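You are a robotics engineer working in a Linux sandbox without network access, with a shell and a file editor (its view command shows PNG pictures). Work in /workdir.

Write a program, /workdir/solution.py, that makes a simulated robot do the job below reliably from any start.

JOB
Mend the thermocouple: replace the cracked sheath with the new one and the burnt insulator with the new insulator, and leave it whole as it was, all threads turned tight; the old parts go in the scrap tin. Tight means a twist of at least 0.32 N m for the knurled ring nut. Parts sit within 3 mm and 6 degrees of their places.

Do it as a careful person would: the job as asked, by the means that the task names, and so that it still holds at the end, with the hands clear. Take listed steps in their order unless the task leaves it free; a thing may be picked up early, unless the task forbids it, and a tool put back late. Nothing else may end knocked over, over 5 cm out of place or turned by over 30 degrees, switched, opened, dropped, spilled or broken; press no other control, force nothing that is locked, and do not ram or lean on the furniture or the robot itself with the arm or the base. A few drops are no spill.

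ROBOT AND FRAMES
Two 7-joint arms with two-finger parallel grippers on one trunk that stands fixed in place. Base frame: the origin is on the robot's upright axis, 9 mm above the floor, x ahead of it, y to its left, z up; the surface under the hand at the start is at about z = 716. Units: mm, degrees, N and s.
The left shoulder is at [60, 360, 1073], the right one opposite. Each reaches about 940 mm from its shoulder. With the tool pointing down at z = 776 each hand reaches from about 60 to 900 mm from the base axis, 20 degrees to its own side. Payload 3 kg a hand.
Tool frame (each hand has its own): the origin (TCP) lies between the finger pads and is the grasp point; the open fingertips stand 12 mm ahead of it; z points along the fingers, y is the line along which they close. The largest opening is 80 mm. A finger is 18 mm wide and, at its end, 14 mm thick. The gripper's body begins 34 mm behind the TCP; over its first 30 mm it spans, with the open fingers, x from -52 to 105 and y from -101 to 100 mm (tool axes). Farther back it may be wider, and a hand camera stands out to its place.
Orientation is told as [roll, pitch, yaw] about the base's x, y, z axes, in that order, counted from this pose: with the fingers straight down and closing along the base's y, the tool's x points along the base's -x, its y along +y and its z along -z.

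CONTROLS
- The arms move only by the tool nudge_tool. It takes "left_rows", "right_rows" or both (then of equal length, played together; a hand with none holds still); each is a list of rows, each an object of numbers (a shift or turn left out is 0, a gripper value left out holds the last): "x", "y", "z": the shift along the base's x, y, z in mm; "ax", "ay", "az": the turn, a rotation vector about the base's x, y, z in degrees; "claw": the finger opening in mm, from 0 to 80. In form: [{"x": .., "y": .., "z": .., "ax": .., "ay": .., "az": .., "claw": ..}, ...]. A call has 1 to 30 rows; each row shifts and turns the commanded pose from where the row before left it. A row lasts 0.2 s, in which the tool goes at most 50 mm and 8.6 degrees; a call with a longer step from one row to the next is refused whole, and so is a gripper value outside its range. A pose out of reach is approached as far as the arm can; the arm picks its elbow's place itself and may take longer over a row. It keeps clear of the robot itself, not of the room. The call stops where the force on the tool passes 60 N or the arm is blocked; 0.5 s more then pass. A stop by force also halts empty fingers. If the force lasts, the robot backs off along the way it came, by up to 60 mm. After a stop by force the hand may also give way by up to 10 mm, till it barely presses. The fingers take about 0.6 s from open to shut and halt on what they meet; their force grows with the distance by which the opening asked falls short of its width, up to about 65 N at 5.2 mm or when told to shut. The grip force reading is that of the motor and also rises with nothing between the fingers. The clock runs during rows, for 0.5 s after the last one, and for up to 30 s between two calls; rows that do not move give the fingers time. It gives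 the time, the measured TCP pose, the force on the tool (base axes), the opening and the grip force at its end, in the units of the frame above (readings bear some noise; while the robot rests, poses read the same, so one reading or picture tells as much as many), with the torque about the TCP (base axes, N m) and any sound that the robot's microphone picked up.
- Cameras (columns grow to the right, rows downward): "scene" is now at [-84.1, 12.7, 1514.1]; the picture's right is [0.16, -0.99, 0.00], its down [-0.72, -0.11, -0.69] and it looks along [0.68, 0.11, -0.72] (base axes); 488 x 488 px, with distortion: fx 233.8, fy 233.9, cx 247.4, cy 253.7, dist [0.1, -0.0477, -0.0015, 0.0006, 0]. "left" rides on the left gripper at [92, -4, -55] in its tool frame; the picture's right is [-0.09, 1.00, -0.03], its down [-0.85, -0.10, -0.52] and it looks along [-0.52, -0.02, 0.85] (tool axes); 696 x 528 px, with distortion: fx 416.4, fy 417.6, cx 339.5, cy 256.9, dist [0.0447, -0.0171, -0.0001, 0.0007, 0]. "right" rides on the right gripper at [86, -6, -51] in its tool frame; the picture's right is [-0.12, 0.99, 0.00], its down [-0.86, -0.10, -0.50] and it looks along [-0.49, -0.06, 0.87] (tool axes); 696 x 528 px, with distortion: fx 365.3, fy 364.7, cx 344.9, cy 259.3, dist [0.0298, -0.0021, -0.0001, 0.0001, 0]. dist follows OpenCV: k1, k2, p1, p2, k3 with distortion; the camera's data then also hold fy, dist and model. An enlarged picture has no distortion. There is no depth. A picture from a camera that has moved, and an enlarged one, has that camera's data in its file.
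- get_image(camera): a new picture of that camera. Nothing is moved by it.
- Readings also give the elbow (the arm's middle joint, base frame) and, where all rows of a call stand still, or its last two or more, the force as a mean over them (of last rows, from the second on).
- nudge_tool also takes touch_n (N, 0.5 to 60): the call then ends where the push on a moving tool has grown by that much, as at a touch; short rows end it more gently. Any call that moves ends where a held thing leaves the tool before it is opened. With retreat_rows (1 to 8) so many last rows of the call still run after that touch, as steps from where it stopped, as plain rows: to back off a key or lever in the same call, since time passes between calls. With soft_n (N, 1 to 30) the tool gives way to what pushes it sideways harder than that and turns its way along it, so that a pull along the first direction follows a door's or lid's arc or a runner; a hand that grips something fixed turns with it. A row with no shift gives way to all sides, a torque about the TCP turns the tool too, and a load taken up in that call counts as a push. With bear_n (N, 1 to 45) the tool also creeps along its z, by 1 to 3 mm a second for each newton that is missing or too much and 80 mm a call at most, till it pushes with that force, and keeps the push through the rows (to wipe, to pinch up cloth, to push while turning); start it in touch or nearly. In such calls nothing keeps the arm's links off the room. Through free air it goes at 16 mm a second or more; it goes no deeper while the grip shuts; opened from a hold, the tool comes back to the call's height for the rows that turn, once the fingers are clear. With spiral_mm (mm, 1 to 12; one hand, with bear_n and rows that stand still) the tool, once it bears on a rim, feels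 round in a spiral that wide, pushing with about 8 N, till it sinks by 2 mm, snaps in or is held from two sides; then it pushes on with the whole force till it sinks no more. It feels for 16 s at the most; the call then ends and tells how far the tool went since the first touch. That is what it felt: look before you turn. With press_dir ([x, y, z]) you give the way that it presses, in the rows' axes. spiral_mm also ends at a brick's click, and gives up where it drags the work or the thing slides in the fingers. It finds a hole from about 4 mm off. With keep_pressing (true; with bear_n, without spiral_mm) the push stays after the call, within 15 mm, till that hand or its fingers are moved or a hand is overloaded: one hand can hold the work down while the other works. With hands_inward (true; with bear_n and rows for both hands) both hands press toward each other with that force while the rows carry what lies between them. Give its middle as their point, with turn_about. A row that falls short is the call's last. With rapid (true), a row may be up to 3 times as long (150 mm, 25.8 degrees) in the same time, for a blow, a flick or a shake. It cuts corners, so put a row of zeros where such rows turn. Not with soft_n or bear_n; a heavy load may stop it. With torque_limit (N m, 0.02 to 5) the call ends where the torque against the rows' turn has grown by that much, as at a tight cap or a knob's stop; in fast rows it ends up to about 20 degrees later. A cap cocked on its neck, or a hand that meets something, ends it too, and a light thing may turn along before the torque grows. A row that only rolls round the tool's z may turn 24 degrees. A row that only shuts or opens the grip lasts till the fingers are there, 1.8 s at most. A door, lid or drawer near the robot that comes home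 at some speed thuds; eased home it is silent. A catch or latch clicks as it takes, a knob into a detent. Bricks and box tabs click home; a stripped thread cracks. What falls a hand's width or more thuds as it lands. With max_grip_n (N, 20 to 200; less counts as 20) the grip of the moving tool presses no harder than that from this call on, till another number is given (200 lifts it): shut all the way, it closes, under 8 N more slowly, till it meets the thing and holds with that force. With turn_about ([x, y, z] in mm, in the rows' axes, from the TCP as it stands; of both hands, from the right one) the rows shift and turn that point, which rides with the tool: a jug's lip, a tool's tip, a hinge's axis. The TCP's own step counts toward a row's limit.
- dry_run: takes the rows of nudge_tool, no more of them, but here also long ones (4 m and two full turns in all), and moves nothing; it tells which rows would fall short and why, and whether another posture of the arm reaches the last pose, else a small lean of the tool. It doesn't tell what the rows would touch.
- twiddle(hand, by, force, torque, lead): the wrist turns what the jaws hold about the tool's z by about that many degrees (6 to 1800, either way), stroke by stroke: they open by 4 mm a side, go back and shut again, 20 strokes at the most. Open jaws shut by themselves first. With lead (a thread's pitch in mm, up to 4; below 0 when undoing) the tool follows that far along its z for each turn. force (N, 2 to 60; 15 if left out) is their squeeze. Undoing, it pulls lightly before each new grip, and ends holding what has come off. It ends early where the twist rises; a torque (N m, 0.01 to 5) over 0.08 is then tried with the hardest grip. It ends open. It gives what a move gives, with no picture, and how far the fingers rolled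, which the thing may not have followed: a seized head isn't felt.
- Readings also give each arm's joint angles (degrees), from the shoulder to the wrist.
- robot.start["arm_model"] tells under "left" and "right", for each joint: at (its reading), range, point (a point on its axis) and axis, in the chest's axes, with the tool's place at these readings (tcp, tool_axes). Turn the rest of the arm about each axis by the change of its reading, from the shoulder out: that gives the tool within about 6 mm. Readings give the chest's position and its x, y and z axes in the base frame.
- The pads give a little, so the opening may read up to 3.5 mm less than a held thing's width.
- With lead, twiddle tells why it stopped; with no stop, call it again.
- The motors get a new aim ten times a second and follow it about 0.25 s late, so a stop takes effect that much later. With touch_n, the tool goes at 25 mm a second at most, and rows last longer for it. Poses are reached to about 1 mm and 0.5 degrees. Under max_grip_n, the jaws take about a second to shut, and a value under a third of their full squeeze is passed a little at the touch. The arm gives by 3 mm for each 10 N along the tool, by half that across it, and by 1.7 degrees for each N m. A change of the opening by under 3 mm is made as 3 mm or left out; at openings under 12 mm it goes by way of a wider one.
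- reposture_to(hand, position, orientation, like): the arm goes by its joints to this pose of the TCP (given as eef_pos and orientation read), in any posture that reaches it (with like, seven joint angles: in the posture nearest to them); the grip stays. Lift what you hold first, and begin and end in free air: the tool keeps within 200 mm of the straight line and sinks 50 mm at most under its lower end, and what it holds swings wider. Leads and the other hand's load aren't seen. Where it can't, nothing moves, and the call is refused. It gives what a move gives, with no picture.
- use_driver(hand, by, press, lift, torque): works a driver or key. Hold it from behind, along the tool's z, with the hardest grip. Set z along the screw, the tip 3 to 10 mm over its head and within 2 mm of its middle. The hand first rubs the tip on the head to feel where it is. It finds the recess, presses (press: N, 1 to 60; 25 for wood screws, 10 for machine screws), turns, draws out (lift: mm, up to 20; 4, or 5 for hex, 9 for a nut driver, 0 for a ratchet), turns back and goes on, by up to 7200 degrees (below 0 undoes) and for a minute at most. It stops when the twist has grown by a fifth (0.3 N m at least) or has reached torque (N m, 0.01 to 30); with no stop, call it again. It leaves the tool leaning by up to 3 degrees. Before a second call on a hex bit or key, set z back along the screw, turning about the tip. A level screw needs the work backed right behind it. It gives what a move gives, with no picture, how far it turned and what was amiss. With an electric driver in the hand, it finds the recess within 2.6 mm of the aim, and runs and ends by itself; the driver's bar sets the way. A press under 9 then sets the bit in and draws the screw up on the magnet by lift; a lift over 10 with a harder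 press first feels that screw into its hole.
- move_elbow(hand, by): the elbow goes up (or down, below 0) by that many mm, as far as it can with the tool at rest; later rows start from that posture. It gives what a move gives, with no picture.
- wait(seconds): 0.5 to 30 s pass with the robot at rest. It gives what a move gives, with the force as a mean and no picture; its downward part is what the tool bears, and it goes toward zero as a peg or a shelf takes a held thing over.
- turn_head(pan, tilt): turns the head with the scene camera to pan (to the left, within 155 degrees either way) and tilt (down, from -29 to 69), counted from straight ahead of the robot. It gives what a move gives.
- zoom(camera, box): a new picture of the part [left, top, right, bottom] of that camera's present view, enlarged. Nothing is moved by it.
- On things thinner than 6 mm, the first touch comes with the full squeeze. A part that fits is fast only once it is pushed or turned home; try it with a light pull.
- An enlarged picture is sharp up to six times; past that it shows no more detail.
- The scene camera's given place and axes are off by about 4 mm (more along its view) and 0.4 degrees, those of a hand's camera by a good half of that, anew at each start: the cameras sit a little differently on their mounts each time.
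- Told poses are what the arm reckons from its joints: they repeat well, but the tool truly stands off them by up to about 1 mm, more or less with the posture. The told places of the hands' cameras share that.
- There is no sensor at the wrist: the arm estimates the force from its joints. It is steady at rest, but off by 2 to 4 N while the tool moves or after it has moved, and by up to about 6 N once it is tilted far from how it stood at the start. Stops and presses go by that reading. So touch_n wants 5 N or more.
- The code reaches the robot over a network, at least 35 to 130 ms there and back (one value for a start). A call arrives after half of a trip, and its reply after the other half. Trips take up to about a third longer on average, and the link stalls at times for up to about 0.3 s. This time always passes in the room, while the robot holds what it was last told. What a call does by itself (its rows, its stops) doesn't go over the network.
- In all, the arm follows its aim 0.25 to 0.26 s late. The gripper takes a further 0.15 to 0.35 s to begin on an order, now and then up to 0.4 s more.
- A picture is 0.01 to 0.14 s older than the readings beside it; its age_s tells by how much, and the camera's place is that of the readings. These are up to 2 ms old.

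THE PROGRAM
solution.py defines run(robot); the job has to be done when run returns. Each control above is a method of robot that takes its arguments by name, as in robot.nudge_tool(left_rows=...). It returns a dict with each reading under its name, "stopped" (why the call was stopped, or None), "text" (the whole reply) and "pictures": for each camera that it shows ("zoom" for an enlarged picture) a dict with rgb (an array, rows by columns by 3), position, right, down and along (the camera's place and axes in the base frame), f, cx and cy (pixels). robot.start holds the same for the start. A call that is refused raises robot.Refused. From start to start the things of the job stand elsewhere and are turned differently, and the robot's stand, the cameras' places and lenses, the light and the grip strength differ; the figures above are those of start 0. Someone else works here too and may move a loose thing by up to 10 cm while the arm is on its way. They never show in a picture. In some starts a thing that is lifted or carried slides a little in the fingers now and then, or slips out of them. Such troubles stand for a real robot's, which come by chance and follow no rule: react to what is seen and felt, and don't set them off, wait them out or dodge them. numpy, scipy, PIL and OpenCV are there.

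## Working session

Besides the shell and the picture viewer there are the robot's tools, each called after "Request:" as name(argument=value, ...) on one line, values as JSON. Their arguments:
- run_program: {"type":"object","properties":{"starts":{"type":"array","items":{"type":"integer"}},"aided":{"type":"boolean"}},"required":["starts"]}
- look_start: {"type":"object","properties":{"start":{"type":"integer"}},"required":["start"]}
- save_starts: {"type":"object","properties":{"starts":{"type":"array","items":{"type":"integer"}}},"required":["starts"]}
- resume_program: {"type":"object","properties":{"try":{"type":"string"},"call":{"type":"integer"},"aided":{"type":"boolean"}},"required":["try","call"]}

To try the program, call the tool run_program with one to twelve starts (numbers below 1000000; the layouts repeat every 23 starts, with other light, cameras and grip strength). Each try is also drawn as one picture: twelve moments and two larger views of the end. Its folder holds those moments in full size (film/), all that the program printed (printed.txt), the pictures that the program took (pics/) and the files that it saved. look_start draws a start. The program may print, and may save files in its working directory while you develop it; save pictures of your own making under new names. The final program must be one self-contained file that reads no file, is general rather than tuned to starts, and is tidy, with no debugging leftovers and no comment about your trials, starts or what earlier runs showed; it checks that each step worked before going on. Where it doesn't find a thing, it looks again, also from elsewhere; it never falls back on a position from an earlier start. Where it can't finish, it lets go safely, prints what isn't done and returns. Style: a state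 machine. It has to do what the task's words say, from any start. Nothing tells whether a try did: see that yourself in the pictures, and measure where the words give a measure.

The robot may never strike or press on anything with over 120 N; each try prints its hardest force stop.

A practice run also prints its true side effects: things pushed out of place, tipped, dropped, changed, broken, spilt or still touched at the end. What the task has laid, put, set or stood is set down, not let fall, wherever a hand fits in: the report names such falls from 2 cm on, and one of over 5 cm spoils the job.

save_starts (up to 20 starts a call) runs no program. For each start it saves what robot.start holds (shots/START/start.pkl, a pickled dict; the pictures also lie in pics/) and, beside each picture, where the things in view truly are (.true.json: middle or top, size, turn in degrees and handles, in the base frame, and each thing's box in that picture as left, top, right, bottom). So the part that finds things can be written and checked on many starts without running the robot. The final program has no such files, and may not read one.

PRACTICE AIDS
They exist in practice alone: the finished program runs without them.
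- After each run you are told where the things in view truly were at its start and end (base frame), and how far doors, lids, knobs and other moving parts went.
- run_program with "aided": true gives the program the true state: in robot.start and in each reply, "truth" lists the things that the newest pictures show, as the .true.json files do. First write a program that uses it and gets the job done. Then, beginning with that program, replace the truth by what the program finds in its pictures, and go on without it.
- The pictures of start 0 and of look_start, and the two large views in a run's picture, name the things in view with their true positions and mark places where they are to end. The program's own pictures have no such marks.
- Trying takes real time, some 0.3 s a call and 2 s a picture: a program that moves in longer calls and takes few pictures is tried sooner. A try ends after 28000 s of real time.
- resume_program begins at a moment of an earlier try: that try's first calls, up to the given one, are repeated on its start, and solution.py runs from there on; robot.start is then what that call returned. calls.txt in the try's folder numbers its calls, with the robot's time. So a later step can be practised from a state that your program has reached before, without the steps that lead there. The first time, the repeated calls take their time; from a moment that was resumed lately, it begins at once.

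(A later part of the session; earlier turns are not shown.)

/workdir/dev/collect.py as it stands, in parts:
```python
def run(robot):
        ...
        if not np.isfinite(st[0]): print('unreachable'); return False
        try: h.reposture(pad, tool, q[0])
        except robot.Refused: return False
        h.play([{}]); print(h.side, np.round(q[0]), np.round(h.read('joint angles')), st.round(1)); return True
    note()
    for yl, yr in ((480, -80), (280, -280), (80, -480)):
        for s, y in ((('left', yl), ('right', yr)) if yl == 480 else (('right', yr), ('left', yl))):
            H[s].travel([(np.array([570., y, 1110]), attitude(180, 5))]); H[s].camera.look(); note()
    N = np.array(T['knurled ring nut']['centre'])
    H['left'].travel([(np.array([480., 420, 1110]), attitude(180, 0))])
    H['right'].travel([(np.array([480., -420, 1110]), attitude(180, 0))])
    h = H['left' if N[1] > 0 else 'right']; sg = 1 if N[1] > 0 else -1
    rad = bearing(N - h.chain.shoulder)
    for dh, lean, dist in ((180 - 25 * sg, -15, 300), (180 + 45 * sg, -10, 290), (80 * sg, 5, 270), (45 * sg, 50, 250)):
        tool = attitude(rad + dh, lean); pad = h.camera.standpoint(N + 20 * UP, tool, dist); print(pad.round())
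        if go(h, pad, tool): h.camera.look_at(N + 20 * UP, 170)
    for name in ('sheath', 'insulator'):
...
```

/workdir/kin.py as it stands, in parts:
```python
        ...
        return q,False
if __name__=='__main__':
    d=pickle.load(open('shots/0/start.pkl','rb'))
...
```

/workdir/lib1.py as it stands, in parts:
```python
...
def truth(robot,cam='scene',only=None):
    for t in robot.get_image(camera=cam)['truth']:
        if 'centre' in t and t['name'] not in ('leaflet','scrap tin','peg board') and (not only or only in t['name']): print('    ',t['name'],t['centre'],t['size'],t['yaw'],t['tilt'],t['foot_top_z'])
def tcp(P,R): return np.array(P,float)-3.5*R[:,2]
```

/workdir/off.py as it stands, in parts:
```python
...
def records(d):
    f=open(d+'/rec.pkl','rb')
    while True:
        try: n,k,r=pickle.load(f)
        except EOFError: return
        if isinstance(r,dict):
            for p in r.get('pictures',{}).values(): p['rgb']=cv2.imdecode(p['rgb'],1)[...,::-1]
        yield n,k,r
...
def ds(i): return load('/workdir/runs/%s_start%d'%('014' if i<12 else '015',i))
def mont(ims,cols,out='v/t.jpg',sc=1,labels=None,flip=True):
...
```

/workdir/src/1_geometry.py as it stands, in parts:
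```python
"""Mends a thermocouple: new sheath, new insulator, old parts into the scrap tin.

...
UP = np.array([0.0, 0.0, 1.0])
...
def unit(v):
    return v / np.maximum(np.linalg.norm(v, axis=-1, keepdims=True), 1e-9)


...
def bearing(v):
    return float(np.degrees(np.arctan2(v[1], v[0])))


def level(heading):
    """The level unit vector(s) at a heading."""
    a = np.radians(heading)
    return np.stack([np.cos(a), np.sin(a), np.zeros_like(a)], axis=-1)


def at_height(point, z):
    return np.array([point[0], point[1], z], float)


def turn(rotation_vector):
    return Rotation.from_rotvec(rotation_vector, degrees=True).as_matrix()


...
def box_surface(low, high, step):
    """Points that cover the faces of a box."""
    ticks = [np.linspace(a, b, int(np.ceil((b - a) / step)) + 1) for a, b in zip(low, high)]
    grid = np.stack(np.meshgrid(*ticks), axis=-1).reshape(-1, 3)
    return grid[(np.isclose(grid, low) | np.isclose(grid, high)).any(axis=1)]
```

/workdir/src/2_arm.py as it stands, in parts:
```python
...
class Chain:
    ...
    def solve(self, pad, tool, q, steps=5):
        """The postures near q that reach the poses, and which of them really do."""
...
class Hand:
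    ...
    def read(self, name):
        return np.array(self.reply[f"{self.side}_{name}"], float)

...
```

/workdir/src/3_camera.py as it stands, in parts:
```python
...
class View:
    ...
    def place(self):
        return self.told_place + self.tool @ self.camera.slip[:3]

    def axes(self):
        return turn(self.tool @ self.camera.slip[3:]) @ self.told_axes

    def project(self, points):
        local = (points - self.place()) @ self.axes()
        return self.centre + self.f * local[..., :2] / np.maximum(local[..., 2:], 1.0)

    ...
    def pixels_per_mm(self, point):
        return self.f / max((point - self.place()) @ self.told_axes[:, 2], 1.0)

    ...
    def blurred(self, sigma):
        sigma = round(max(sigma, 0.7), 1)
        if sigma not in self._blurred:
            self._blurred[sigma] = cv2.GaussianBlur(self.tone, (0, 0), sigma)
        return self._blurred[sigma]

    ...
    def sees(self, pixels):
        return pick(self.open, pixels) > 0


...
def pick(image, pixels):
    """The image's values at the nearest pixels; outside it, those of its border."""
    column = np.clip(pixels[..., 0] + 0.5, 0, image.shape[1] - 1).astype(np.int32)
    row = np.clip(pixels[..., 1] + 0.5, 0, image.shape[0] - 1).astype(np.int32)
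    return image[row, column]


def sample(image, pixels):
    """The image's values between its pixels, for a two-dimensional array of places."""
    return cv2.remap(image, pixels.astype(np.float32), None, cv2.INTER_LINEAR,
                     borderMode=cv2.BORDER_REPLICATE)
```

View /workdir/v/t.jpg

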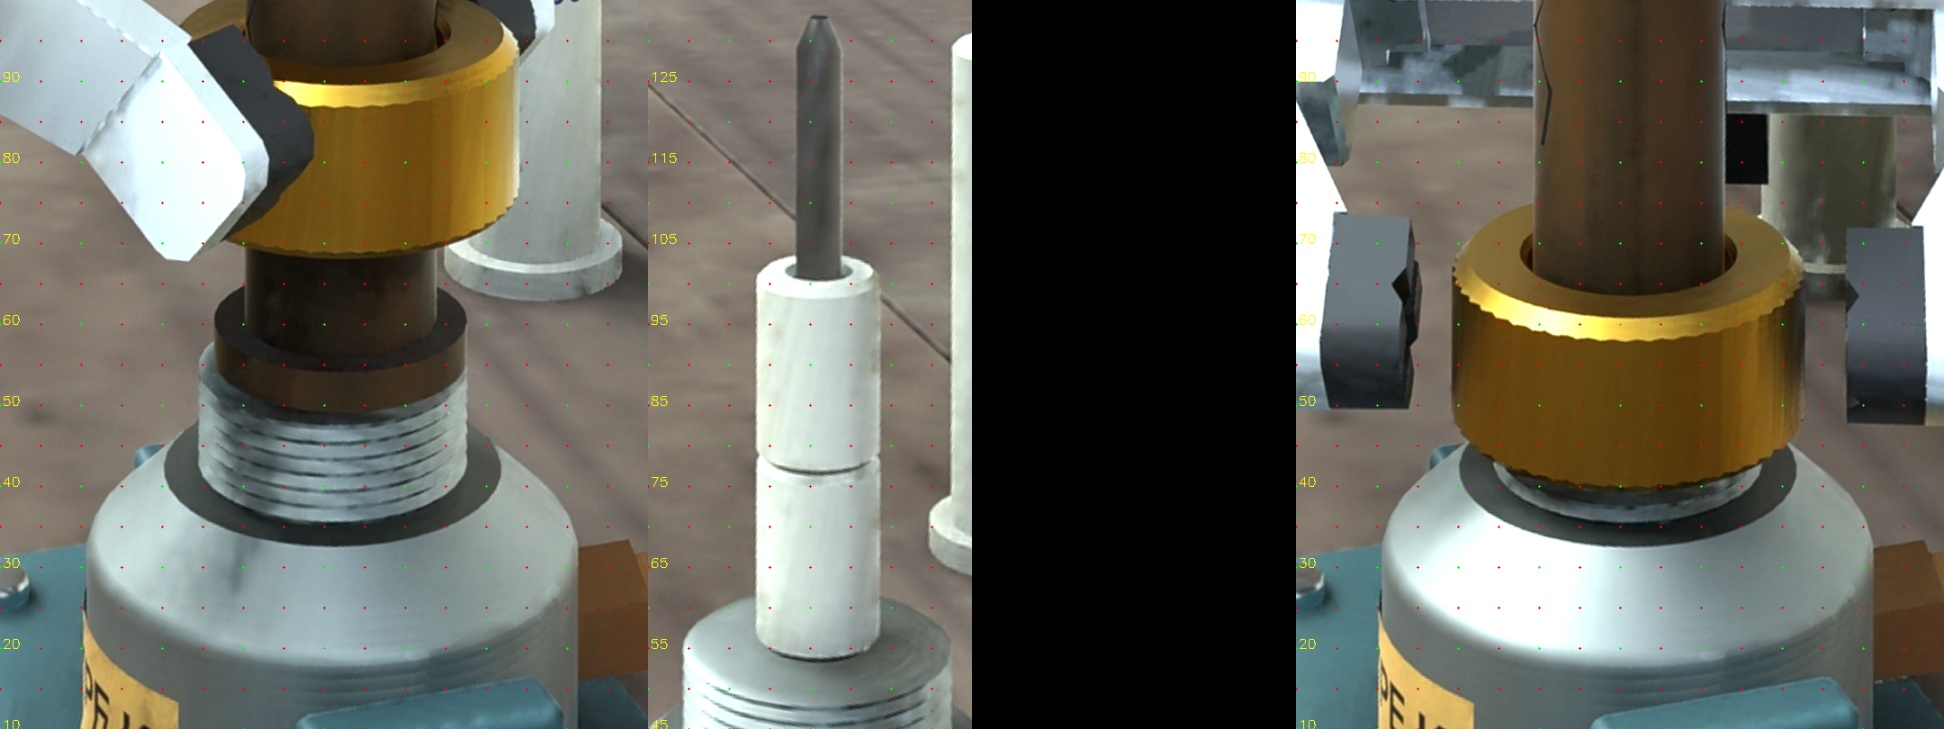

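```bash
cd /workdir && cat > src/4_shapes.py <<'EOF'


# ----------------------------------------------------------------------------- shapes

class Turned:
    """A turned shape. Its profile is a list of (radius, height), from the foot up the outside."""

    def __init__(self, profile, at=(0.0, 0.0)):
        self.profile = np.array(profile, float)
        self.at = at_height(at, 0)
        self.radius, self.height = self.profile.max(axis=0)
        self.normals = unit(np.diff(self.profile, axis=0)[:, ::-1] * [1, -1])
        self.rings = np.vstack([np.linspace(a, b, int(np.linalg.norm(b - a) / 4) + 2)
                                for a, b in zip(self.profile, self.profile[1:])])

    def edges(self, eye):
        """Points and directions along the rims and the flanks that face an eye."""
        eye = eye - self.at
        out, toward = np.hypot(*eye[:2]) + 1e-6, bearing(eye)
        points, directions = [], []
        for k, (r, h) in enumerate(self.profile):
            angles = np.linspace(0, 360, int(10 * np.sqrt(r)), endpoint=False)
            rim = r * level(angles) + h * UP
            sight = unit(eye - rim)
            sight = np.column_stack([(sight * level(angles)).sum(axis=1), sight[:, 2]])
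            faces = (sight @ self.normals[max(k - 1, 0):k + 1].T > 0.1).any(axis=1)
            points.append(rim[faces])
            directions.append(level(angles + 90)[faces])
        for (r0, h0), (r1, h1), (across, up) in zip(self.profile, self.profile[1:], self.normals):
            cosine = (r0 - up / across * (eye[2] - h0)) / out if across > 0.1 else 1.0
            count = int(np.hypot(r1 - r0, h1 - h0) / 2.5) if abs(cosine) < 1 else 0
            for sign in (1, -1) if count else ():
                side = level(toward + sign * np.degrees(np.arccos(cosine)))
                for part, piece in zip((points, directions),
                                       stitches(r0 * side + h0 * UP, r1 * side + h1 * UP, count)):
                    part.append(piece)
        return np.vstack(points) + self.at, np.vstack(directions)

    def hides(self, points, eye):
        """Which points it hides from an eye."""
        points, sight = points - self.at, eye - points
        share = (self.rings[:, 1] - points[:, 2:]) / (sight[:, 2:] + 1e-9)
        passes = np.linalg.norm(points[:, None, :2] + share[..., None] * sight[:, None, :2], axis=2)
        return ((share > 1e-4) & (passes < self.rings[:, 0] - 0.1)).any(axis=1)

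    def skin(self):
        angles = np.linspace(0, 360, int(2 * self.radius) + 6, endpoint=False)
        return np.vstack([r * level(angles) + h * UP for r, h in self.rings]) + self.at


class Block:
    """A box that stands on the ground, with corners that may be rounded."""

    def __init__(self, length, width, height, rounding=0.0):
        self.half, self.height, self.rounding = np.array([length, width, 0]) / 2, height, rounding
        self.radius = float(np.linalg.norm(self.half))

    def edges(self, eye):
        lines = []
        for heading in (0, 90, 180, 270):
            out, along = level(heading), level(heading + 90)
            middle, reach = out * self.half, abs(along @ self.half) - self.rounding
            for z in (self.height, 0.0) if (eye - middle) @ out > 0 else (self.height,):
                ends = middle + z * UP + np.outer([-reach, reach], along)
                lines.append(stitches(*ends, int(reach / 3)))
        return tuple(np.vstack(part) for part in zip(*lines))

    def hides(self, points, eye):
        return np.zeros(len(points), bool)

    def skin(self):
        return box_surface(-self.half, self.half + self.height * UP, 999)


def stitches(start, end, count):
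    """Points spread along a line, and the line's direction at each."""
    points = start + np.outer((np.arange(count) + 0.5) / count, end - start)
    return points, np.tile(unit(end - start), (count, 1))


@dataclass(frozen=True, eq=False)
class Body:
    """Shapes at a place: the middle of their foot, their axes, and their size along each."""
    shapes: tuple
    foot: np.ndarray
    axes: np.ndarray
    size: np.ndarray

    @property
    def height(self):
        return max(shape.height for shape in self.shapes) * self.size[2]

    @property
    def radius(self):
        return self.shapes[0].radius * self.size[0]

    @property
    def middle(self):
        return self.foot + self.axes[:, 2] * self.height / 2

    @property
    def tilt(self):
        return float(np.degrees(np.arccos(np.clip(self.axes[2, 2], -1, 1))))

    def world(self, points):
        return self.foot + (points * self.size) @ self.axes.T

    def skin(self):
        return self.world(np.vstack([shape.skin() for shape in self.shapes]))

    def edges(self, view):
        """The edges that a view shows, as points and directions in the body's own axes."""
        eye = (view.place() - self.foot) @ self.axes / self.size
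        points, directions = map(np.vstack, zip(*(shape.edges(eye) for shape in self.shapes)))
        seen = ~np.any([shape.hides(points, eye) for shape in self.shapes], axis=0)
        return points[seen], directions[seen]

    def outline(self, view, edges=None):
        """The edges' pixels, and the directions across them."""
        points, directions = edges or self.edges(view)
        pixels = view.project(self.world(points))
        along = unit(view.project(self.world(points + 0.1 * directions)) - pixels)
        return pixels, along[:, ::-1] * [1, -1]

    def changed(self, change):
        """The body shifted (3 numbers), turned about its middle (3) and grown (3)."""
        spin = turn(change[3:6])
        foot = self.middle + change[:3] + spin @ (self.foot - self.middle)
        return Body(self.shapes, foot, spin @ self.axes, self.size * (1 + change[6:9]))

    def shifted(self, shift):
        return replace(self, foot=self.foot + shift)

    def carried(self, start, end):
        """Where the body is after a hand has carried it from one pose to another."""
        spin = end[1] @ start[1].T
        return replace(self, foot=end[0] + spin @ (self.foot - start[0]), axes=spin @ self.axes)


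def standing(shapes, foot, scale, heading=0.0):
    return Body(tuple(shapes), np.array(foot, float), turn(heading * UP), scale * np.ones(3))


# The things at their nominal sizes; the true scale is measured on the thermocouple.
SEAT = 55.7  # the top of the threaded boss, where the sheath and the lowest insulator stand
NUT_HOME = 46.3  # the foot of the tight nut
NUT = Turned([(17, 0), (20.4, 0), (21.6, 1.2), (21.6, 18), (19.8, 19.8), (13.6, 19.8)])
SHEATH = Turned([(9.5, 0), (15.3, 0), (15.3, 5.2), (12.1, 5.2), (12.1, 87), (10.9, 88.2), (0, 88.2)])
INSULATOR = Turned([(4.2, 0), (6.8, 0), (7.55, 0.8), (7.55, 21.9), (6.8, 22.7), (4.2, 22.7)])
WIRE = Turned([(2.85, SEAT), (2.85, 128.5), (1, 133), (0, 133)])
HEAD = Turned([(30.2, 5), (30.2, 33), (20.7, 42.5), (16.5, 42.5), (16.5, SEAT), (0, SEAT)])
PLATE = Block(80, 130, 5)
BOARD = Block(123, 189, 13.5)
TIN = Block(123, 175, 33, rounding=12)


def raised(shape, by):
    return Turned(shape.profile + [0, by])


WHOLE = (HEAD, raised(NUT, NUT_HOME), raised(SHEATH, SEAT))


# ----------------------------------------------------------------------------- fitting

def freedom(shifts=(), turns=(), growths=(), slips=()):
    """The changes that a fit may make, each as large as it is expected to be."""
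    rows = []
    for first, changes in ((0, shifts), (3, turns), (6, growths), (9, slips)):
        rows += [np.pad(np.asarray(c, float), (first, 15 - first - len(c))) for c in changes]
    return np.array(rows)


def agreement(grain, across):
    """How well the picture's edges run the way that an outline does, from 0 to 1."""
    doubled = np.stack([across[..., 0] ** 2 - across[..., 1] ** 2, 2 * across.prod(axis=-1)], -1)
    clarity = np.linalg.norm(grain, axis=-1) + 1e-6
    return clarity * np.maximum((grain * doubled).sum(axis=-1) / clarity, 0) ** 4


def matches(body, views, shifts, blur):
    """How much of its outline the views show if the body is shifted so, from 0 to 1."""
    found, looked_for, whole = 0.0, 0.0, 1.0
    for view in views:
        pixels, across = body.outline(view)
        every = max(len(pixels) // 120, 1)
        pixels, across = pixels[::every], across[::every].astype(np.float32)
        moves = view.project(body.middle + shifts) - view.project(body.middle)
        moves, back = np.unique(np.round(moves) @ [1, 1j], return_inverse=True)
        pixels = pixels + np.column_stack([moves.real, moves.imag])[:, None]
        grain = pick(view.grain(blur * view.pixels_per_mm(body.middle)), pixels)
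        found = found + agreement(grain, across).sum(axis=1)[back]
        looked_for = looked_for + view.sees(pixels).sum(axis=1)[back]
        whole = max(whole, len(across))
    return found / np.maximum(looked_for, 0.4 * whole)


def match(body, views):
    return float(matches(body, views, np.zeros((1, 3)), 0.35)[0])


def search(body, views, reaches, step):
    """Shifts the body, within so much along each given direction, to where it matches best."""
    reaches = np.array(reaches, float)
    counts = np.round(np.linalg.norm(reaches, axis=1) / step).astype(int)
    grid = np.stack(np.meshgrid(*[np.arange(-n, n + 1) / max(n, 1) for n in counts]), axis=-1)
    shifts = grid.reshape(-1, len(reaches)) @ reaches
    scores = matches(body, views, shifts, 0.5 * step)
    return body.shifted(shifts[scores.argmax()]), float(scores.max())


def nearest_edges(view, pixels, across, reach):
    """How far across the outline the picture's edges lie, and how clear they are."""
    sigma = max(reach / 4, 0.8)
    steps = np.linspace(-reach - 1, reach + 1, 25)
    tone = sample(view.blurred(sigma), pixels[:, None] + steps[:, None] * across[:, None])
    slope = np.linalg.norm(np.gradient(tone, steps, axis=1), axis=2) * sigma
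    before, here, after = slope[:, :-2], slope[:, 1:-1], slope[:, 2:]
    clarity = np.where((here >= before) & (here > after), here ** 2 / (here ** 2 + 0.04 ** 2), 0)
    best = (clarity * here ** 0.25 * np.exp(-0.5 * (steps[1:-1] / reach) ** 2)).argmax(axis=1)
    before, here, after, clarity = (a[np.arange(len(best)), best]
                                    for a in (before, here, after, clarity))
    peak = 0.5 * (before - after) / np.minimum(before - 2 * here + after, -1e-9)
    return steps[best + 1] + np.clip(peak, -1, 1) * (steps[1] - steps[0]), clarity


def fit(body, views, changes, reach=2.0):
    """Draws the body's outline onto the edges in the views, by the changes allowed."""
    camera = views[0].camera
    slip, amounts = camera.slip, np.zeros(len(changes))

    def make(shares):
        change = shares @ changes
        camera.slip = slip + change[9:]
        return body.changed(change)

    for width in np.geomspace(reach, 0.5, 6):
        now, slopes, misses, weights = make(amounts), [], [], []
        for view in views:
            edges, fineness = now.edges(view), view.pixels_per_mm(now.middle)
            pixels, across = now.outline(view, edges)
            span = max(width * fineness, 1.5)
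            miss, clarity = nearest_edges(view, pixels, across, span)
            nudged = [view.project(make(amounts + nudge).world(edges[0]))
                      for nudge in 0.01 * np.eye(len(amounts))]
            make(amounts)
            slopes.append(((np.array(nudged) - pixels) * across).sum(axis=2).T / 0.01 / span)
            misses.append(miss / span)
            weights.append(clarity * view.sees(pixels))
        slopes, misses, weights = np.vstack(slopes), np.hstack(misses), np.hstack(weights)
        step = np.zeros(len(amounts))
        for _ in range(4):
            trust = 4 * weights / (1 + (3 * (misses - slopes @ step)) ** 2)
            step = np.linalg.solve(slopes.T * trust @ slopes + np.eye(len(amounts)),
                                   slopes.T * trust @ misses - amounts)
        amounts = amounts + step
    return make(amounts)
EOF
cat >> off.py <<'EOF'
def draw(v,bodies,k=1,gain=1.3,col=(255,0,0)):
    im=np.clip(v.rgb*gain,0,255).astype(np.uint8)
    im=(im*(0.6+0.4*v.open[...,None])).astype(np.uint8)
    if k!=1: im=cv2.resize(im,None,fx=k,fy=k,interpolation=cv2.INTER_CUBIC)
    for b in bodies:
        if b is None: continue
        px,ac=b.outline(v)
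        for p in px:
            if abs(p).max()<3000: cv2.circle(im,tuple(int(x) for x in np.round(((p+.5)*k-.5)*16)),14,col,-1,cv2.LINE_AA,4)
    return im
def crop(v,bodies,at,half,size=380):
    p=v.project(at); h=half*v.pixels_per_mm(at); k=size/(2*h)
    im=draw(v,bodies,k); return cv2.getRectSubPix(im,(size,size),tuple(float(x) for x in (p+.5)*k-.5))
EOF
cat > /tmp/a.py <<'EOF'
from off import *
ims=[]
for i in range(23):
    H,V,T=ds(i); Z=V[6:-2]
    tz=T['scrap tin']['foot_top_z'][0]; N=at_height(T['knurled ring nut']['centre'],tz); s=T['peg board']['size'][0]/189
    t0=time.time()
    b=standing(WHOLE,N+[2,-2,2],1.04)
    b,sc=max((search(replace(b,size=k*np.ones(3),foot=b.foot-(k-1.04)*60*UP),Z,6*np.eye(3),1.5) for k in (0.98,1.04,1.1)),key=lambda x:x[1])
    b=fit(b,Z,freedom(5*np.eye(3),[],[0.05*np.ones(3)],np.diag([1.5,1.5,2.5,.25,.25,.25])),3)
    print(i,b.foot-N,'%.3f %.3f top %.1f'%(b.size[0],s,b.foot[2]+b.height-T['cracked sheath']['foot_top_z'][1]),Z[0].camera.slip,'%.2f %.2f'%(sc,match(b,Z)),'%.1fs'%(time.time()-t0))
    if i in(0,):ims+=[crop(v,[b],b.middle,80,900) for v in Z]
mont(ims,2)
EOF
./py /tmp/a.py
```

```text
0 [-1.97 -0.33  1.29] 1.007 1.000 top 2.2 [ 0.67  0.23  0.38  0.42 -0.07 -0.14] 0.57 0.64 0.6s
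1 [-0.91 -0.67  1.72] 1.011 1.005 top 2.2 [-2.07 -0.76 -1.12  0.4   0.21 -0.15] 0.39 0.50 0.5s
2 [-0.26 -0.48  0.78] 1.072 1.079 top -0.0 [0.46 2.31 2.1  0.04 0.1  0.18] 0.53 0.64 0.5s
3 [-0.42 -0.09  1.09] 0.981 0.984 top 0.3 [ 2.72 -0.66 -0.06 -0.08  0.02  0.21] 0.54 0.69 0.5s
4 [-0.25 -0.49 -0.15] 1.091 1.090 top -0.1 [ 0.63 -0.7   1.43 -0.05  0.07  0.15] 0.63 0.66 0.5s
5 [-0.16 -0.34 -0.3 ] 1.075 1.063 top 1.4 [ 1.16 -0.17 -0.85  0.18 -0.22  0.28] 0.53 0.67 0.4s
6 [-0.26 -0.22  1.6 ] 0.988 1.000 top -0.3 [ 1.9  -0.54  0.91 -0.09 -0.14 -0.01] 0.66 0.67 0.5s
7 [ 0.21  0.8  -1.91] 1.108 1.095 top -0.5 [ 0.73  0.68 -1.92 -0.03 -0.41 -0.67] 0.44 0.57 0.5s
8 [ 0.58  1.75 -0.13] 1.078 1.063 top 1.1 [ 1.09 -1.86 -0.47  0.28 -0.02 -0.49] 0.48 0.64 0.5s
9 [-0.39 -0.5   1.43] 0.982 0.984 top 0.8 [ 2.91  3.06  1.92 -0.06 -0.09  0.12] 0.46 0.68 0.5s
10 [-0.33 -0.26  0.59] 1.023 1.026 top -0.3 [ 0.86  1.7  -1.48 -0.01 -0.55 -0.15] 0.44 0.68 0.5s
11 [ 0.11 -0.02  1.38] 0.989 1.000 top -0.3 [ 2.51  0.18 -0.2  -0.24 -0.04 -0.02] 0.57 0.68 0.5s
12 [ 0.32 -0.14  1.14] 1.051 1.042 top 1.4 [ 0.94 -0.7  -1.4  -0.01 -0.17  0.01] 0.67 0.68 0.5s
13 [ 0.58 -0.99  1.41] 1.014 1.016 top 1.3 [ 1.45  2.73  1.98  0.17 -0.07  0.25] 0.52 0.71 0.5s
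14 [-0.61 -0.2   0.89] 1.043 1.042 top 0.0 [ 0.84 -0.84 -2.48 -0.35 -0.16 -0.12] 0.61 0.65 0.5s
15 [ 1.1  -0.01 -0.46] 1.042 1.042 top -0.5 [ 2.48  3.37  3.52  0.06 -0.1   0.02] 0.45 0.68 0.5s
16 [ 0.12 -1.1  -0.01] 1.045 1.048 top -0.6 [ 1.56  2.09  2.6   0.08 -0.27  0.05] 0.57 0.72 0.4s
17 [-0.76  0.8   1.68] 0.990 0.995 top 0.1 [ 2.35 -0.18 -0.38 -0.09 -0.12 -0.07] 0.64 0.70 0.5s
18 [ 0.82 -0.19  1.  ] 1.094 1.095 top 0.4 [ 1.48  0.58 -1.39 -0.03 -0.36 -0.11] 0.58 0.67 0.5s
19 [-0.05  0.24 -0.65] 1.021 1.016 top 0.2 [ 0.75 -1.8  -0.49  0.08  0.02 -0.32] 0.57 0.65 0.5s
20 [ 0.43 -0.2   1.36] 1.020 1.032 top -0.9 [ 2.03  0.57  0.13 -0.18 -0.36  0.08] 0.58 0.67 0.4s
21 [ 0.13 -0.36  0.74] 0.974 0.979 top -0.1 [ 2.6   0.52  0.31 -0.08 -0.04 -0.17] 0.47 0.68 0.5s
22 [ 0.42  0.37 -1.31] 1.013 1.005 top -0.6 [ 3.14 -1.91 -0.19 -0.02 -0.23 -0.38] 0.58 0.65 0.5s
```

View /workdir/v/t.jpg

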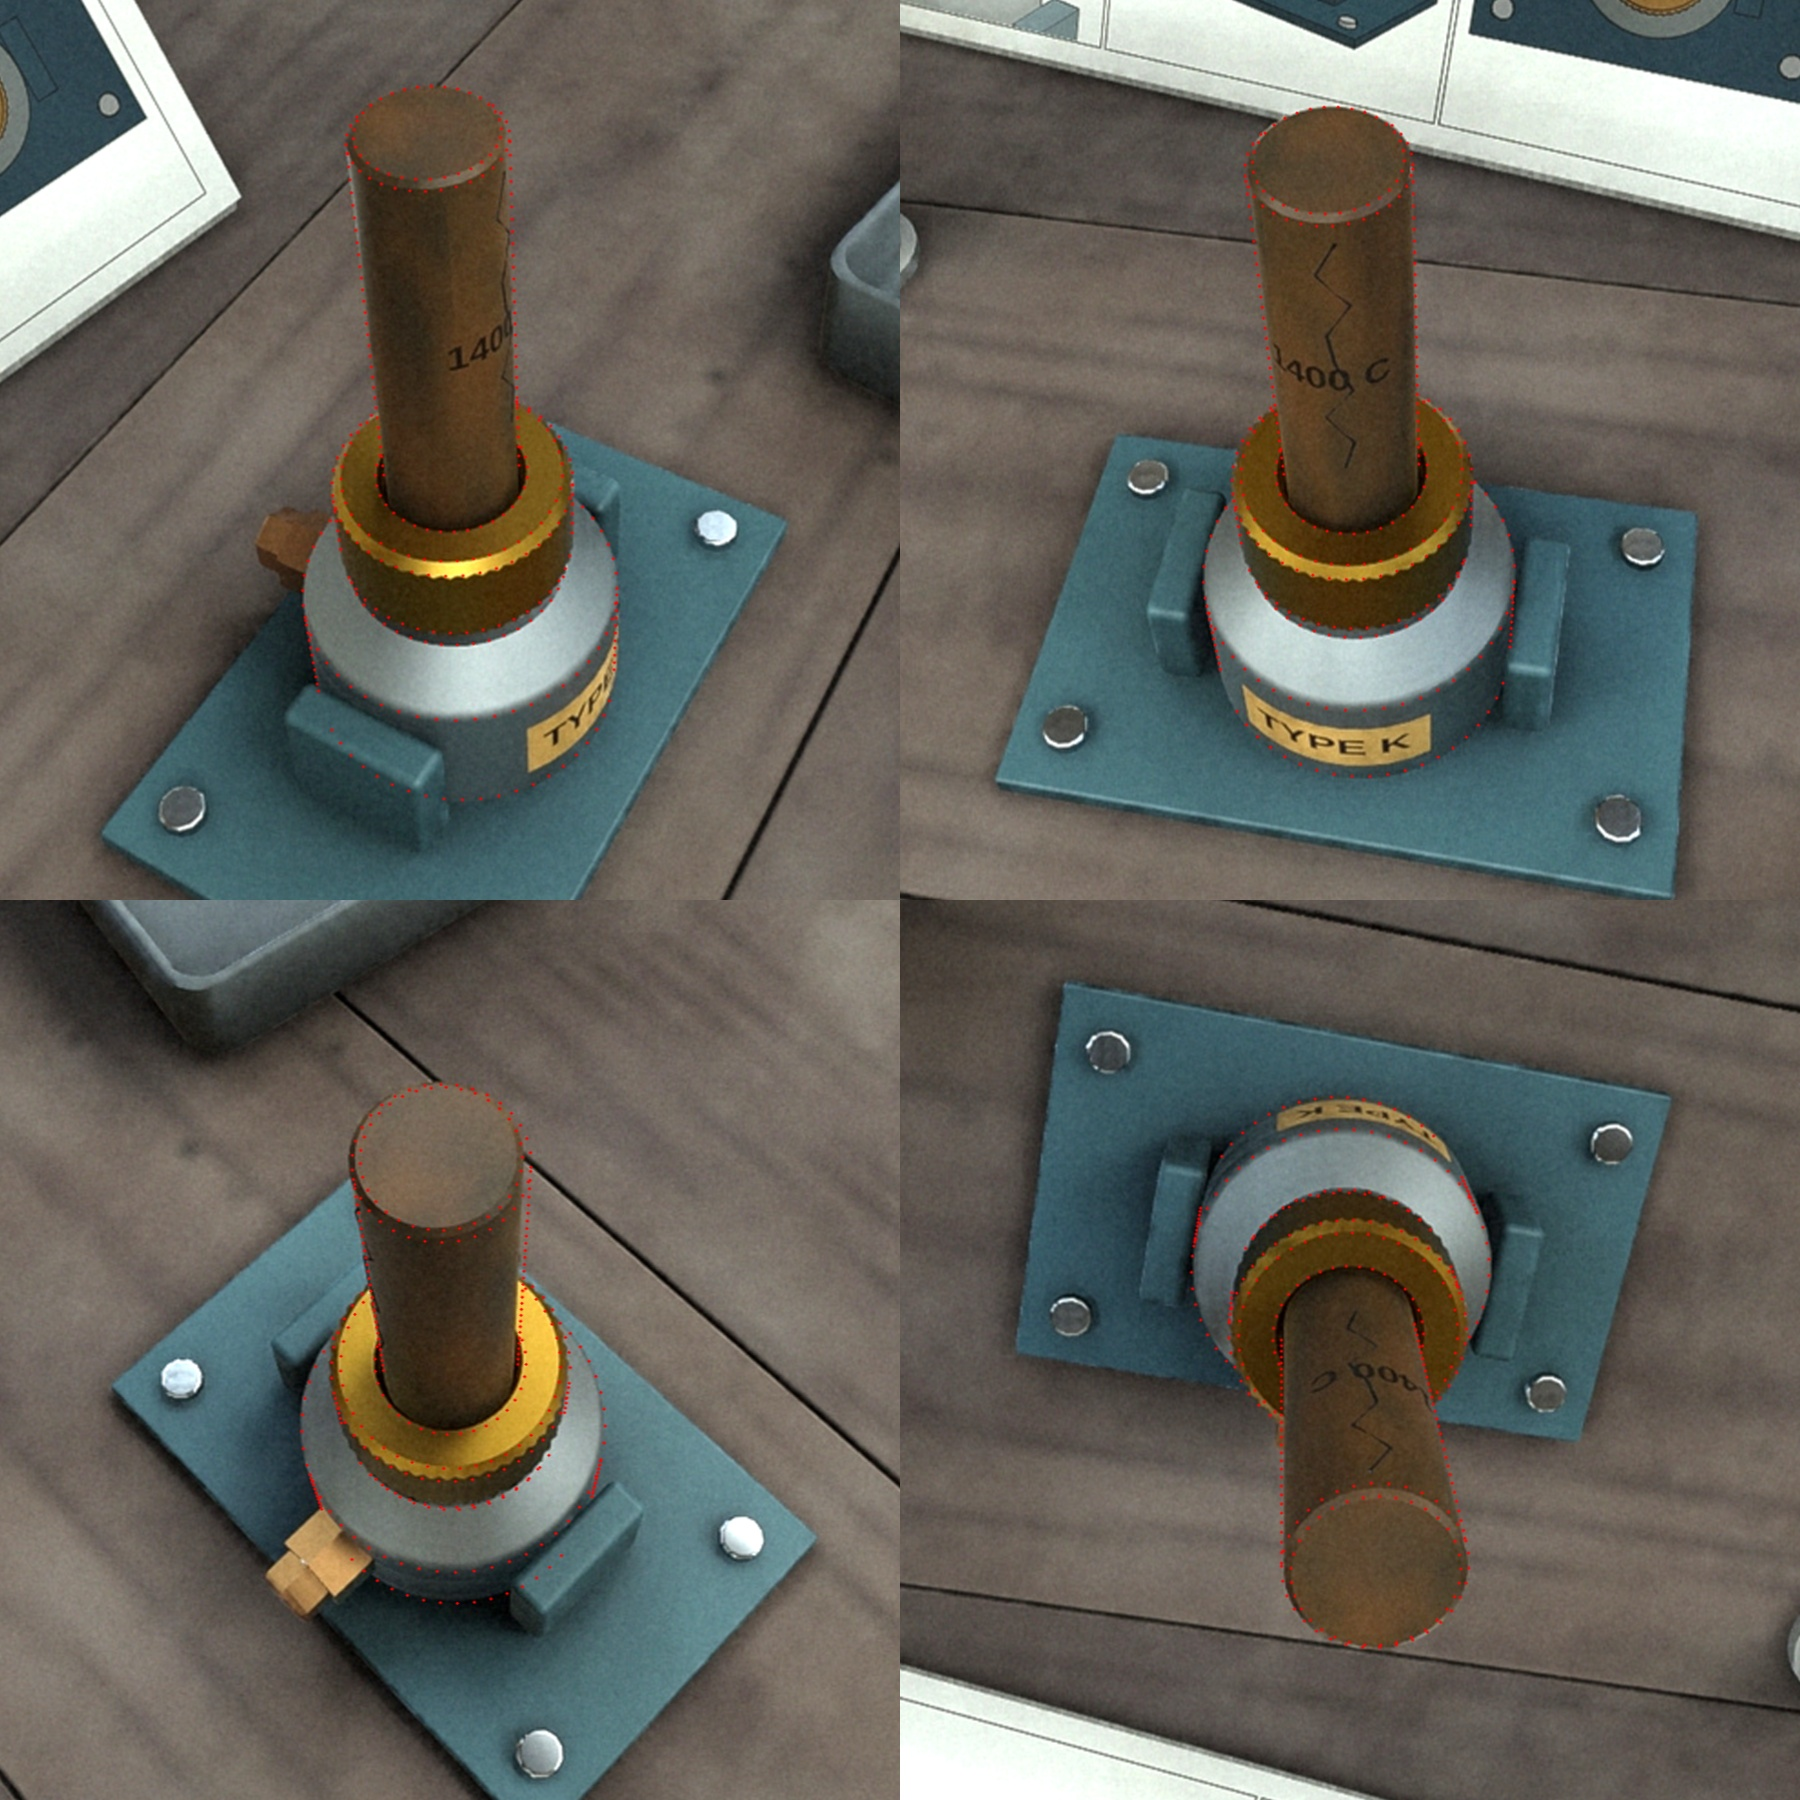

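```bash
cd /workdir && python - <<'EOF'
import re
s=open('src/4_shapes.py').read()
a=s.index('def freedom'); b=s.index('def agreement')
s=s[:a]+'''def freedom(shifts=(), turns=(), growths=()):
    """The changes that a fit may make, each as large as it is expected to be."""
    return np.array([np.pad(np.asarray(change, float), (3 * kind, 6 - 3 * kind))
                     for kind, changes in enumerate((shifts, turns, growths)) for change in changes])


'''+s[b:]
a=s.index('def fit(')
s=s[:a]+'''def fit(body, views, changes, reach=2.0):
    """Draws the body's outline onto the edges in the views, by the changes allowed."""
    amounts, nudges = np.zeros(len(changes)), 0.01 * np.eye(len(changes))
    for width in np.geomspace(reach, 0.5, 6):
        now, slopes, misses, weights = body.changed(amounts @ changes), [], [], []
        nudged = [body.changed((amounts + nudge) @ changes) for nudge in nudges]
        for view in views:
            edges, span = now.edges(view), max(width * view.pixels_per_mm(now.middle), 1.5)
            pixels, across = now.outline(view, edges)
            miss, clarity = nearest_edges(view, pixels, across, span)
            moves = np.array([view.project(other.world(edges[0])) for other in nudged]) - pixels
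            slopes.append((moves * across).sum(axis=2).T / 0.01 / span)
            misses.append(miss / span)
            weights.append(clarity * view.sees(pixels))
        slopes, misses, weights = np.vstack(slopes), np.hstack(misses), np.hstack(weights)
        step = np.zeros(len(amounts))
        for _ in range(4):
            trust = 4 * weights / (1 + (3 * (misses - slopes @ step)) ** 2)
            step = np.linalg.solve(slopes.T * trust @ slopes + np.eye(len(amounts)),
                                   slopes.T * trust @ misses - amounts)
        amounts = amounts + step
    return body.changed(amounts @ changes)
'''
open('src/4_shapes.py','w').write(s)
EOF
cat > prof.py <<'EOF'
from off import *
def profile_step(items,shapes,fixed):
    """items: (body, view). Joint LSQ over profile vertices with per-view pose marginalised."""
    verts=[(j,k) for j,s in enumerate(shapes) for k in range(len(s.profile))]; n=2*len(verts)
    Hs=np.eye(n)*20.; g=np.zeros(n); out=[]
    for i,(j,k) in enumerate(verts):
        P=shapes[j].profile
        for c in (0,1):
            if (j,k,c) in fixed: Hs[2*i+c,2*i+c]+=1e7
            if k and abs(P[k,c]-P[k-1,c])<0.03:
                e=np.zeros(n); e[2*i+c]=1; e[2*i-2+c]=-1; Hs+=1e7*np.outer(e,e)
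    ch=freedom(3*np.eye(3),0.3*np.eye(3)[:2])
    for b,v in items:
        b=fit(replace(b,shapes=tuple(shapes)),[v],ch,1.2); out.append((b,v))
        e=b.edges(v); px,ac=b.outline(v,e); f=v.pixels_per_mm(b.middle)
        miss,cl=nearest_edges(v,px,ac,max(.6*f,1.5)); miss/=f; w=cl*v.sees(px)/(1+(miss/.3)**2)
        rh=np.column_stack([np.hypot(*e[0][:,:2].T),e[0][:,2]]); J=np.zeros((len(px),n))
        dr=((v.project(b.world(e[0]+.1*unit(e[0]*[1,1,0])))-px)*ac).sum(1)/.1/f
        dh=((v.project(b.world(e[0]+.1*UP))-px)*ac).sum(1)/.1/f
        done=np.zeros(len(px),bool)
        for i,(j,k) in enumerate(verts):
            if k==0: continue
            A,B=shapes[j].profile[k-1:k+1]; t=np.clip((rh-A)@(B-A)/((B-A)@(B-A)),0,1)
            m=(np.linalg.norm(A+t[:,None]*(B-A)-rh,axis=1)<1e-3)&~done; done|=m
            J[m,2*i]=(t*dr)[m];J[m,2*i+1]=(t*dh)[m];J[m,2*i-2]=((1-t)*dr)[m];J[m,2*i-1]=((1-t)*dh)[m]
        K=np.array([((v.project(b.changed(.01*c).world(e[0]))-px)*ac).sum(1)/.01/f for c in ch]).T
        Ki=np.linalg.inv(K.T*w@K+np.eye(len(ch))); X=J.T*w@K
        Hs+=J.T*w@J-X@Ki@X.T; g+=J.T*w@miss-X@Ki@(K.T*w@miss)
    d=np.linalg.solve(Hs,g).reshape(-1,2); new=[];i=0
    for s in shapes: new.append(Turned(np.maximum(s.profile+1.5*d[i:i+len(s.profile)],[0,-9]))); i+=len(s.profile)
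    return out,new
if __name__=='__main__':
    A,B,C=[],[],[]
    for i in range(0,23,2):
        H,V,T=ds(i)
        tz=T['scrap tin']['foot_top_z'][0]; N=at_height(T['knurled ring nut']['centre'],tz); s=T['peg board']['size'][0]/189
        print(i,s,T['leaflet']['size'],T['sheath']['size'],T['peg board']['size'],T['scrap tin']['size'])
        for v in V[6:-2]: A.append((search(standing(WHOLE,N,s),[v],6*v.axes().T[:2],.7)[0],v))
        for L,n,sh,v in((B,'sheath',SHEATH,V[-2]),(C,'insulator',INSULATOR,V[-1])):
            L.append((search(standing([sh],at_height(T[n]['centre'],T[n]['foot_top_z'][0]),s),[v],6*v.axes().T[:2],.7)[0],v))
        for v in V: v._grain.clear(); v._blurred.clear()
    for L,sh,fx in((A,list(WHOLE),{(1,2,0),(1,5,1)}),(B,[SHEATH],{(0,0,1),(0,6,1)}),(C,[INSULATOR],{(0,0,1),(0,5,1)})):
        L0=L
        for it in range(5):
            L,sh=profile_step(L,sh,fx)
            for b,v in L: v._blurred.clear()
        for s in sh: print(s.profile.round(2).tolist())
        r=np.array([np.linalg.norm(b.middle-v.place())/np.linalg.norm(b0.middle-v.place()) for (b,v),(b0,_) in zip(L,L0)]); print('distance ratio',r.mean(),r.std())
EOF
./py prof.py
```

```text
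0 1.0 [409.0, 188.0, 259.0] [31.0, 30.0, 88.0] [189.0, 123.0, 30.0] [175.0, 123.0, 33.0]
2 1.0793650793650793 [430.0, 197.0, 271.0] [34.0, 32.0, 95.0] [204.0, 132.0, 33.0] [170.0, 126.0, 30.0]
4 1.08994708994709 [418.0, 192.0, 264.0] [34.0, 32.0, 96.0] [206.0, 134.0, 33.0] [160.0, 128.0, 34.0]
6 1.0 [397.0, 182.0, 251.0] [31.0, 30.0, 88.0] [189.0, 123.0, 30.0] [166.0, 130.0, 30.0]
8 1.0634920634920635 [429.0, 197.0, 271.0] [33.0, 32.0, 94.0] [201.0, 131.0, 32.0] [176.0, 129.0, 31.0]
10 1.0264550264550265 [412.0, 189.0, 260.0] [32.0, 30.0, 91.0] [194.0, 126.0, 31.0] [158.0, 126.0, 32.0]
12 1.0423280423280423 [393.0, 180.0, 248.0] [33.0, 31.0, 92.0] [197.0, 128.0, 32.0] [171.0, 118.0, 35.0]
14 1.0423280423280423 [438.0, 201.0, 277.0] [33.0, 31.0, 92.0] [197.0, 128.0, 32.0] [178.0, 124.0, 35.0]
16 1.0476190476190477 [405.0, 186.0, 256.0] [33.0, 31.0, 93.0] [198.0, 129.0, 32.0] [176.0, 125.0, 31.0]
18 1.0952380952380953 [438.0, 201.0, 277.0] [34.0, 32.0, 97.0] [207.0, 135.0, 33.0] [162.0, 121.0, 34.0]
20 1.0317460317460319 [393.0, 180.0, 248.0] [32.0, 31.0, 91.0] [195.0, 127.0, 31.0] [169.0, 112.0, 34.0]
22 1.0052910052910053 [454.0, 208.0, 287.0] [31.0, 30.0, 89.0] [190.0, 124.0, 30.0] [165.0, 123.0, 34.0]
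[[30.24, 4.93], [30.24, 33.86], [20.69, 42.39], [16.5, 42.39], [16.5, 55.7], [0.0, 55.7]]
[[17.0, 46.3], [20.4, 46.3], [21.6, 47.17], [21.6, 63.84], [19.98, 66.1], [13.44, 66.1]]
[[9.5, 55.7], [15.3, 55.7], [15.3, 60.9], [11.84, 60.9], [11.84, 142.76], [11.0, 143.94], [0.0, 143.94]]
distance ratio 1.0040836224839294 0.008853201575821154
[[9.5, 0.0], [15.77, 0.0], [15.77, 4.87], [12.0, 4.87], [12.0, 87.04], [11.13, 88.2], [0.0, 88.2]]
distance ratio 1.007154597906194 0.01626560370176074
[[4.2, 0.0], [6.8, 0.0], [7.59, 0.84], [7.59, 21.64], [6.63, 22.7], [4.2, 22.7]]
distance ratio 1.0015317761607674 0.015300547784570651
```

```bash
cd /workdir && python - <<'EOF'
s=open('src/4_shapes.py').read()
a=s.index('NUT = Turned'); b=s.index('PLATE = ')
s=s[:a]+'''NUT = Turned([(17, 0), (20.4, 0), (21.6, 1), (21.6, 17.6), (20, 19.8), (13.5, 19.8)])
SHEATH = Turned([(9.5, 0), (15.7, 0), (15.7, 5), (11.9, 5), (11.9, 87), (11, 88.2), (0, 88.2)])
INSULATOR = Turned([(4.2, 0), (6.7, 0), (7.55, 0.9), (7.55, 21.8), (6.7, 22.7), (4.2, 22.7)])
WIRE = Turned([(2.85, SEAT), (2.85, 128.5), (1, 133), (0, 133)])
HEAD = Turned([(30.2, 5), (30.2, 33.9), (20.7, 42.4), (16.5, 42.4), (16.5, SEAT), (0, SEAT)])
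'''+s[b:]
open('src/4_shapes.py','w').write(s)
EOF
cat > /tmp/a.py <<'EOF'
from off import *
def ortho(v,O,yaw,s,Rx,Ry,k):
    u,w=np.meshgrid(np.arange(-Ry*k,Ry*k)/k,np.arange(-Rx*k,Rx*k)/k)
    P=O+s*(w[...,None]*level(yaw)+u[...,None]*level(yaw+90))
    o=np.clip(sample(v.rgb,v.project(P))*1.5,0,255).astype(np.uint8)
    for a in range(-Ry,Ry,10):
        for b in range(-Rx,Rx,10): cv2.circle(o,((a+Ry)*k,(b+Rx)*k),1 if a%50 or b%50 else 2,(255,0,0) if a and b else (0,255,0),-1)
    return o
ims=[]
H,V,T=ds(3); tz=T['scrap tin']['foot_top_z'][0]; N=at_height(T['knurled ring nut']['centre'],tz); s=T['peg board']['size'][0]/189
v=V[8]; b=fit(search(standing(WHOLE,N,s),[v],6*v.axes().T[:2],.7)[0],[v],freedom(3*np.eye(3)))
yaw=T['knurled ring nut']['yaw']+90; print(yaw,T['cracked sheath']['yaw'], (v.place()-N)@turn(yaw*UP))
ims+=[ortho(v,b.foot+5*UP,yaw,s,70,110,4),ortho(v,b.foot+24*UP,yaw,s,70,110,4)]
for i,k,z in((21,-2,13.5),(2,-2,13.5)):
    H,V,T=ds(i); tz=T['scrap tin']['foot_top_z'][0]; s=T['peg board']['size'][0]/189
    O=at_height(T['peg board']['centre'],tz+z*s); yaw=T['peg board']['yaw']+90
    ims.append(ortho(V[k],O,yaw,s,70,110,4)); print((V[k].place()-O)@turn(yaw*UP))
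mont(ims,2)
for i in range(23):
    r=next(records('runs/%s_start%d'%('014' if i<12 else '015',i)))[2]; T={t['name']:t for t in r['truth'] if 'centre' in t}
    print(i,[(n[:7],T[n]['yaw']) for n in ('knurled ring nut','cracked sheath','peg board','leaflet') if n in T])
EOF
./py /tmp/a.py
```

```text
10.0 -80.0 [ 43.97  95.01 324.7 ]
[-93.88  38.28 201.69]
[-68.43  29.36 206.33]
0 [('knurled', -83.0), ('cracked', -83.0), ('peg boa', -100.0)]
1 [('knurled', -93.0), ('cracked', -93.0), ('peg boa', -72.0)]
2 [('knurled', -88.0), ('cracked', -88.0), ('peg boa', -83.0)]
3 [('knurled', -80.0), ('cracked', -80.0)]
4 [('knurled', -99.0), ('cracked', -99.0), ('peg boa', -120.0)]
5 [('knurled', -86.0), ('cracked', -86.0)]
6 [('knurled', -77.0), ('cracked', -77.0), ('peg boa', -111.0)]
7 [('knurled', -94.0), ('cracked', -94.0)]
8 [('knurled', -92.0), ('cracked', -92.0), ('peg boa', -128.0)]
9 [('knurled', -90.0), ('cracked', -90.0), ('peg boa', -124.0)]
10 [('knurled', -95.0), ('cracked', -95.0), ('peg boa', -93.0)]
11 [('knurled', -92.0), ('cracked', -92.0), ('peg boa', -87.0)]
12 [('knurled', -90.0), ('cracked', -90.0), ('peg boa', -50.0)]
13 [('knurled', -76.0), ('cracked', -76.0)]
14 [('knurled', -92.0), ('cracked', -92.0), ('peg boa', -155.0)]
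15 [('knurled', -83.0), ('cracked', -83.0), ('peg boa', -79.0)]
16 [('knurled', -80.0), ('cracked', -80.0), ('peg boa', -105.0)]
17 [('knurled', -82.0), ('cracked', -82.0), ('peg boa', -52.0)]
18 [('knurled', -89.0), ('cracked', -89.0)]
19 [('knurled', -91.0), ('cracked', -91.0), ('peg boa', -104.0)]
20 [('knurled', -100.0), ('cracked', -100.0), ('peg boa', -113.0)]
21 [('knurled', -87.0), ('cracked', -87.0), ('peg boa', -80.0)]
22 [('knurled', -88.0), ('cracked', -88.0), ('peg boa', -124.0)]
```

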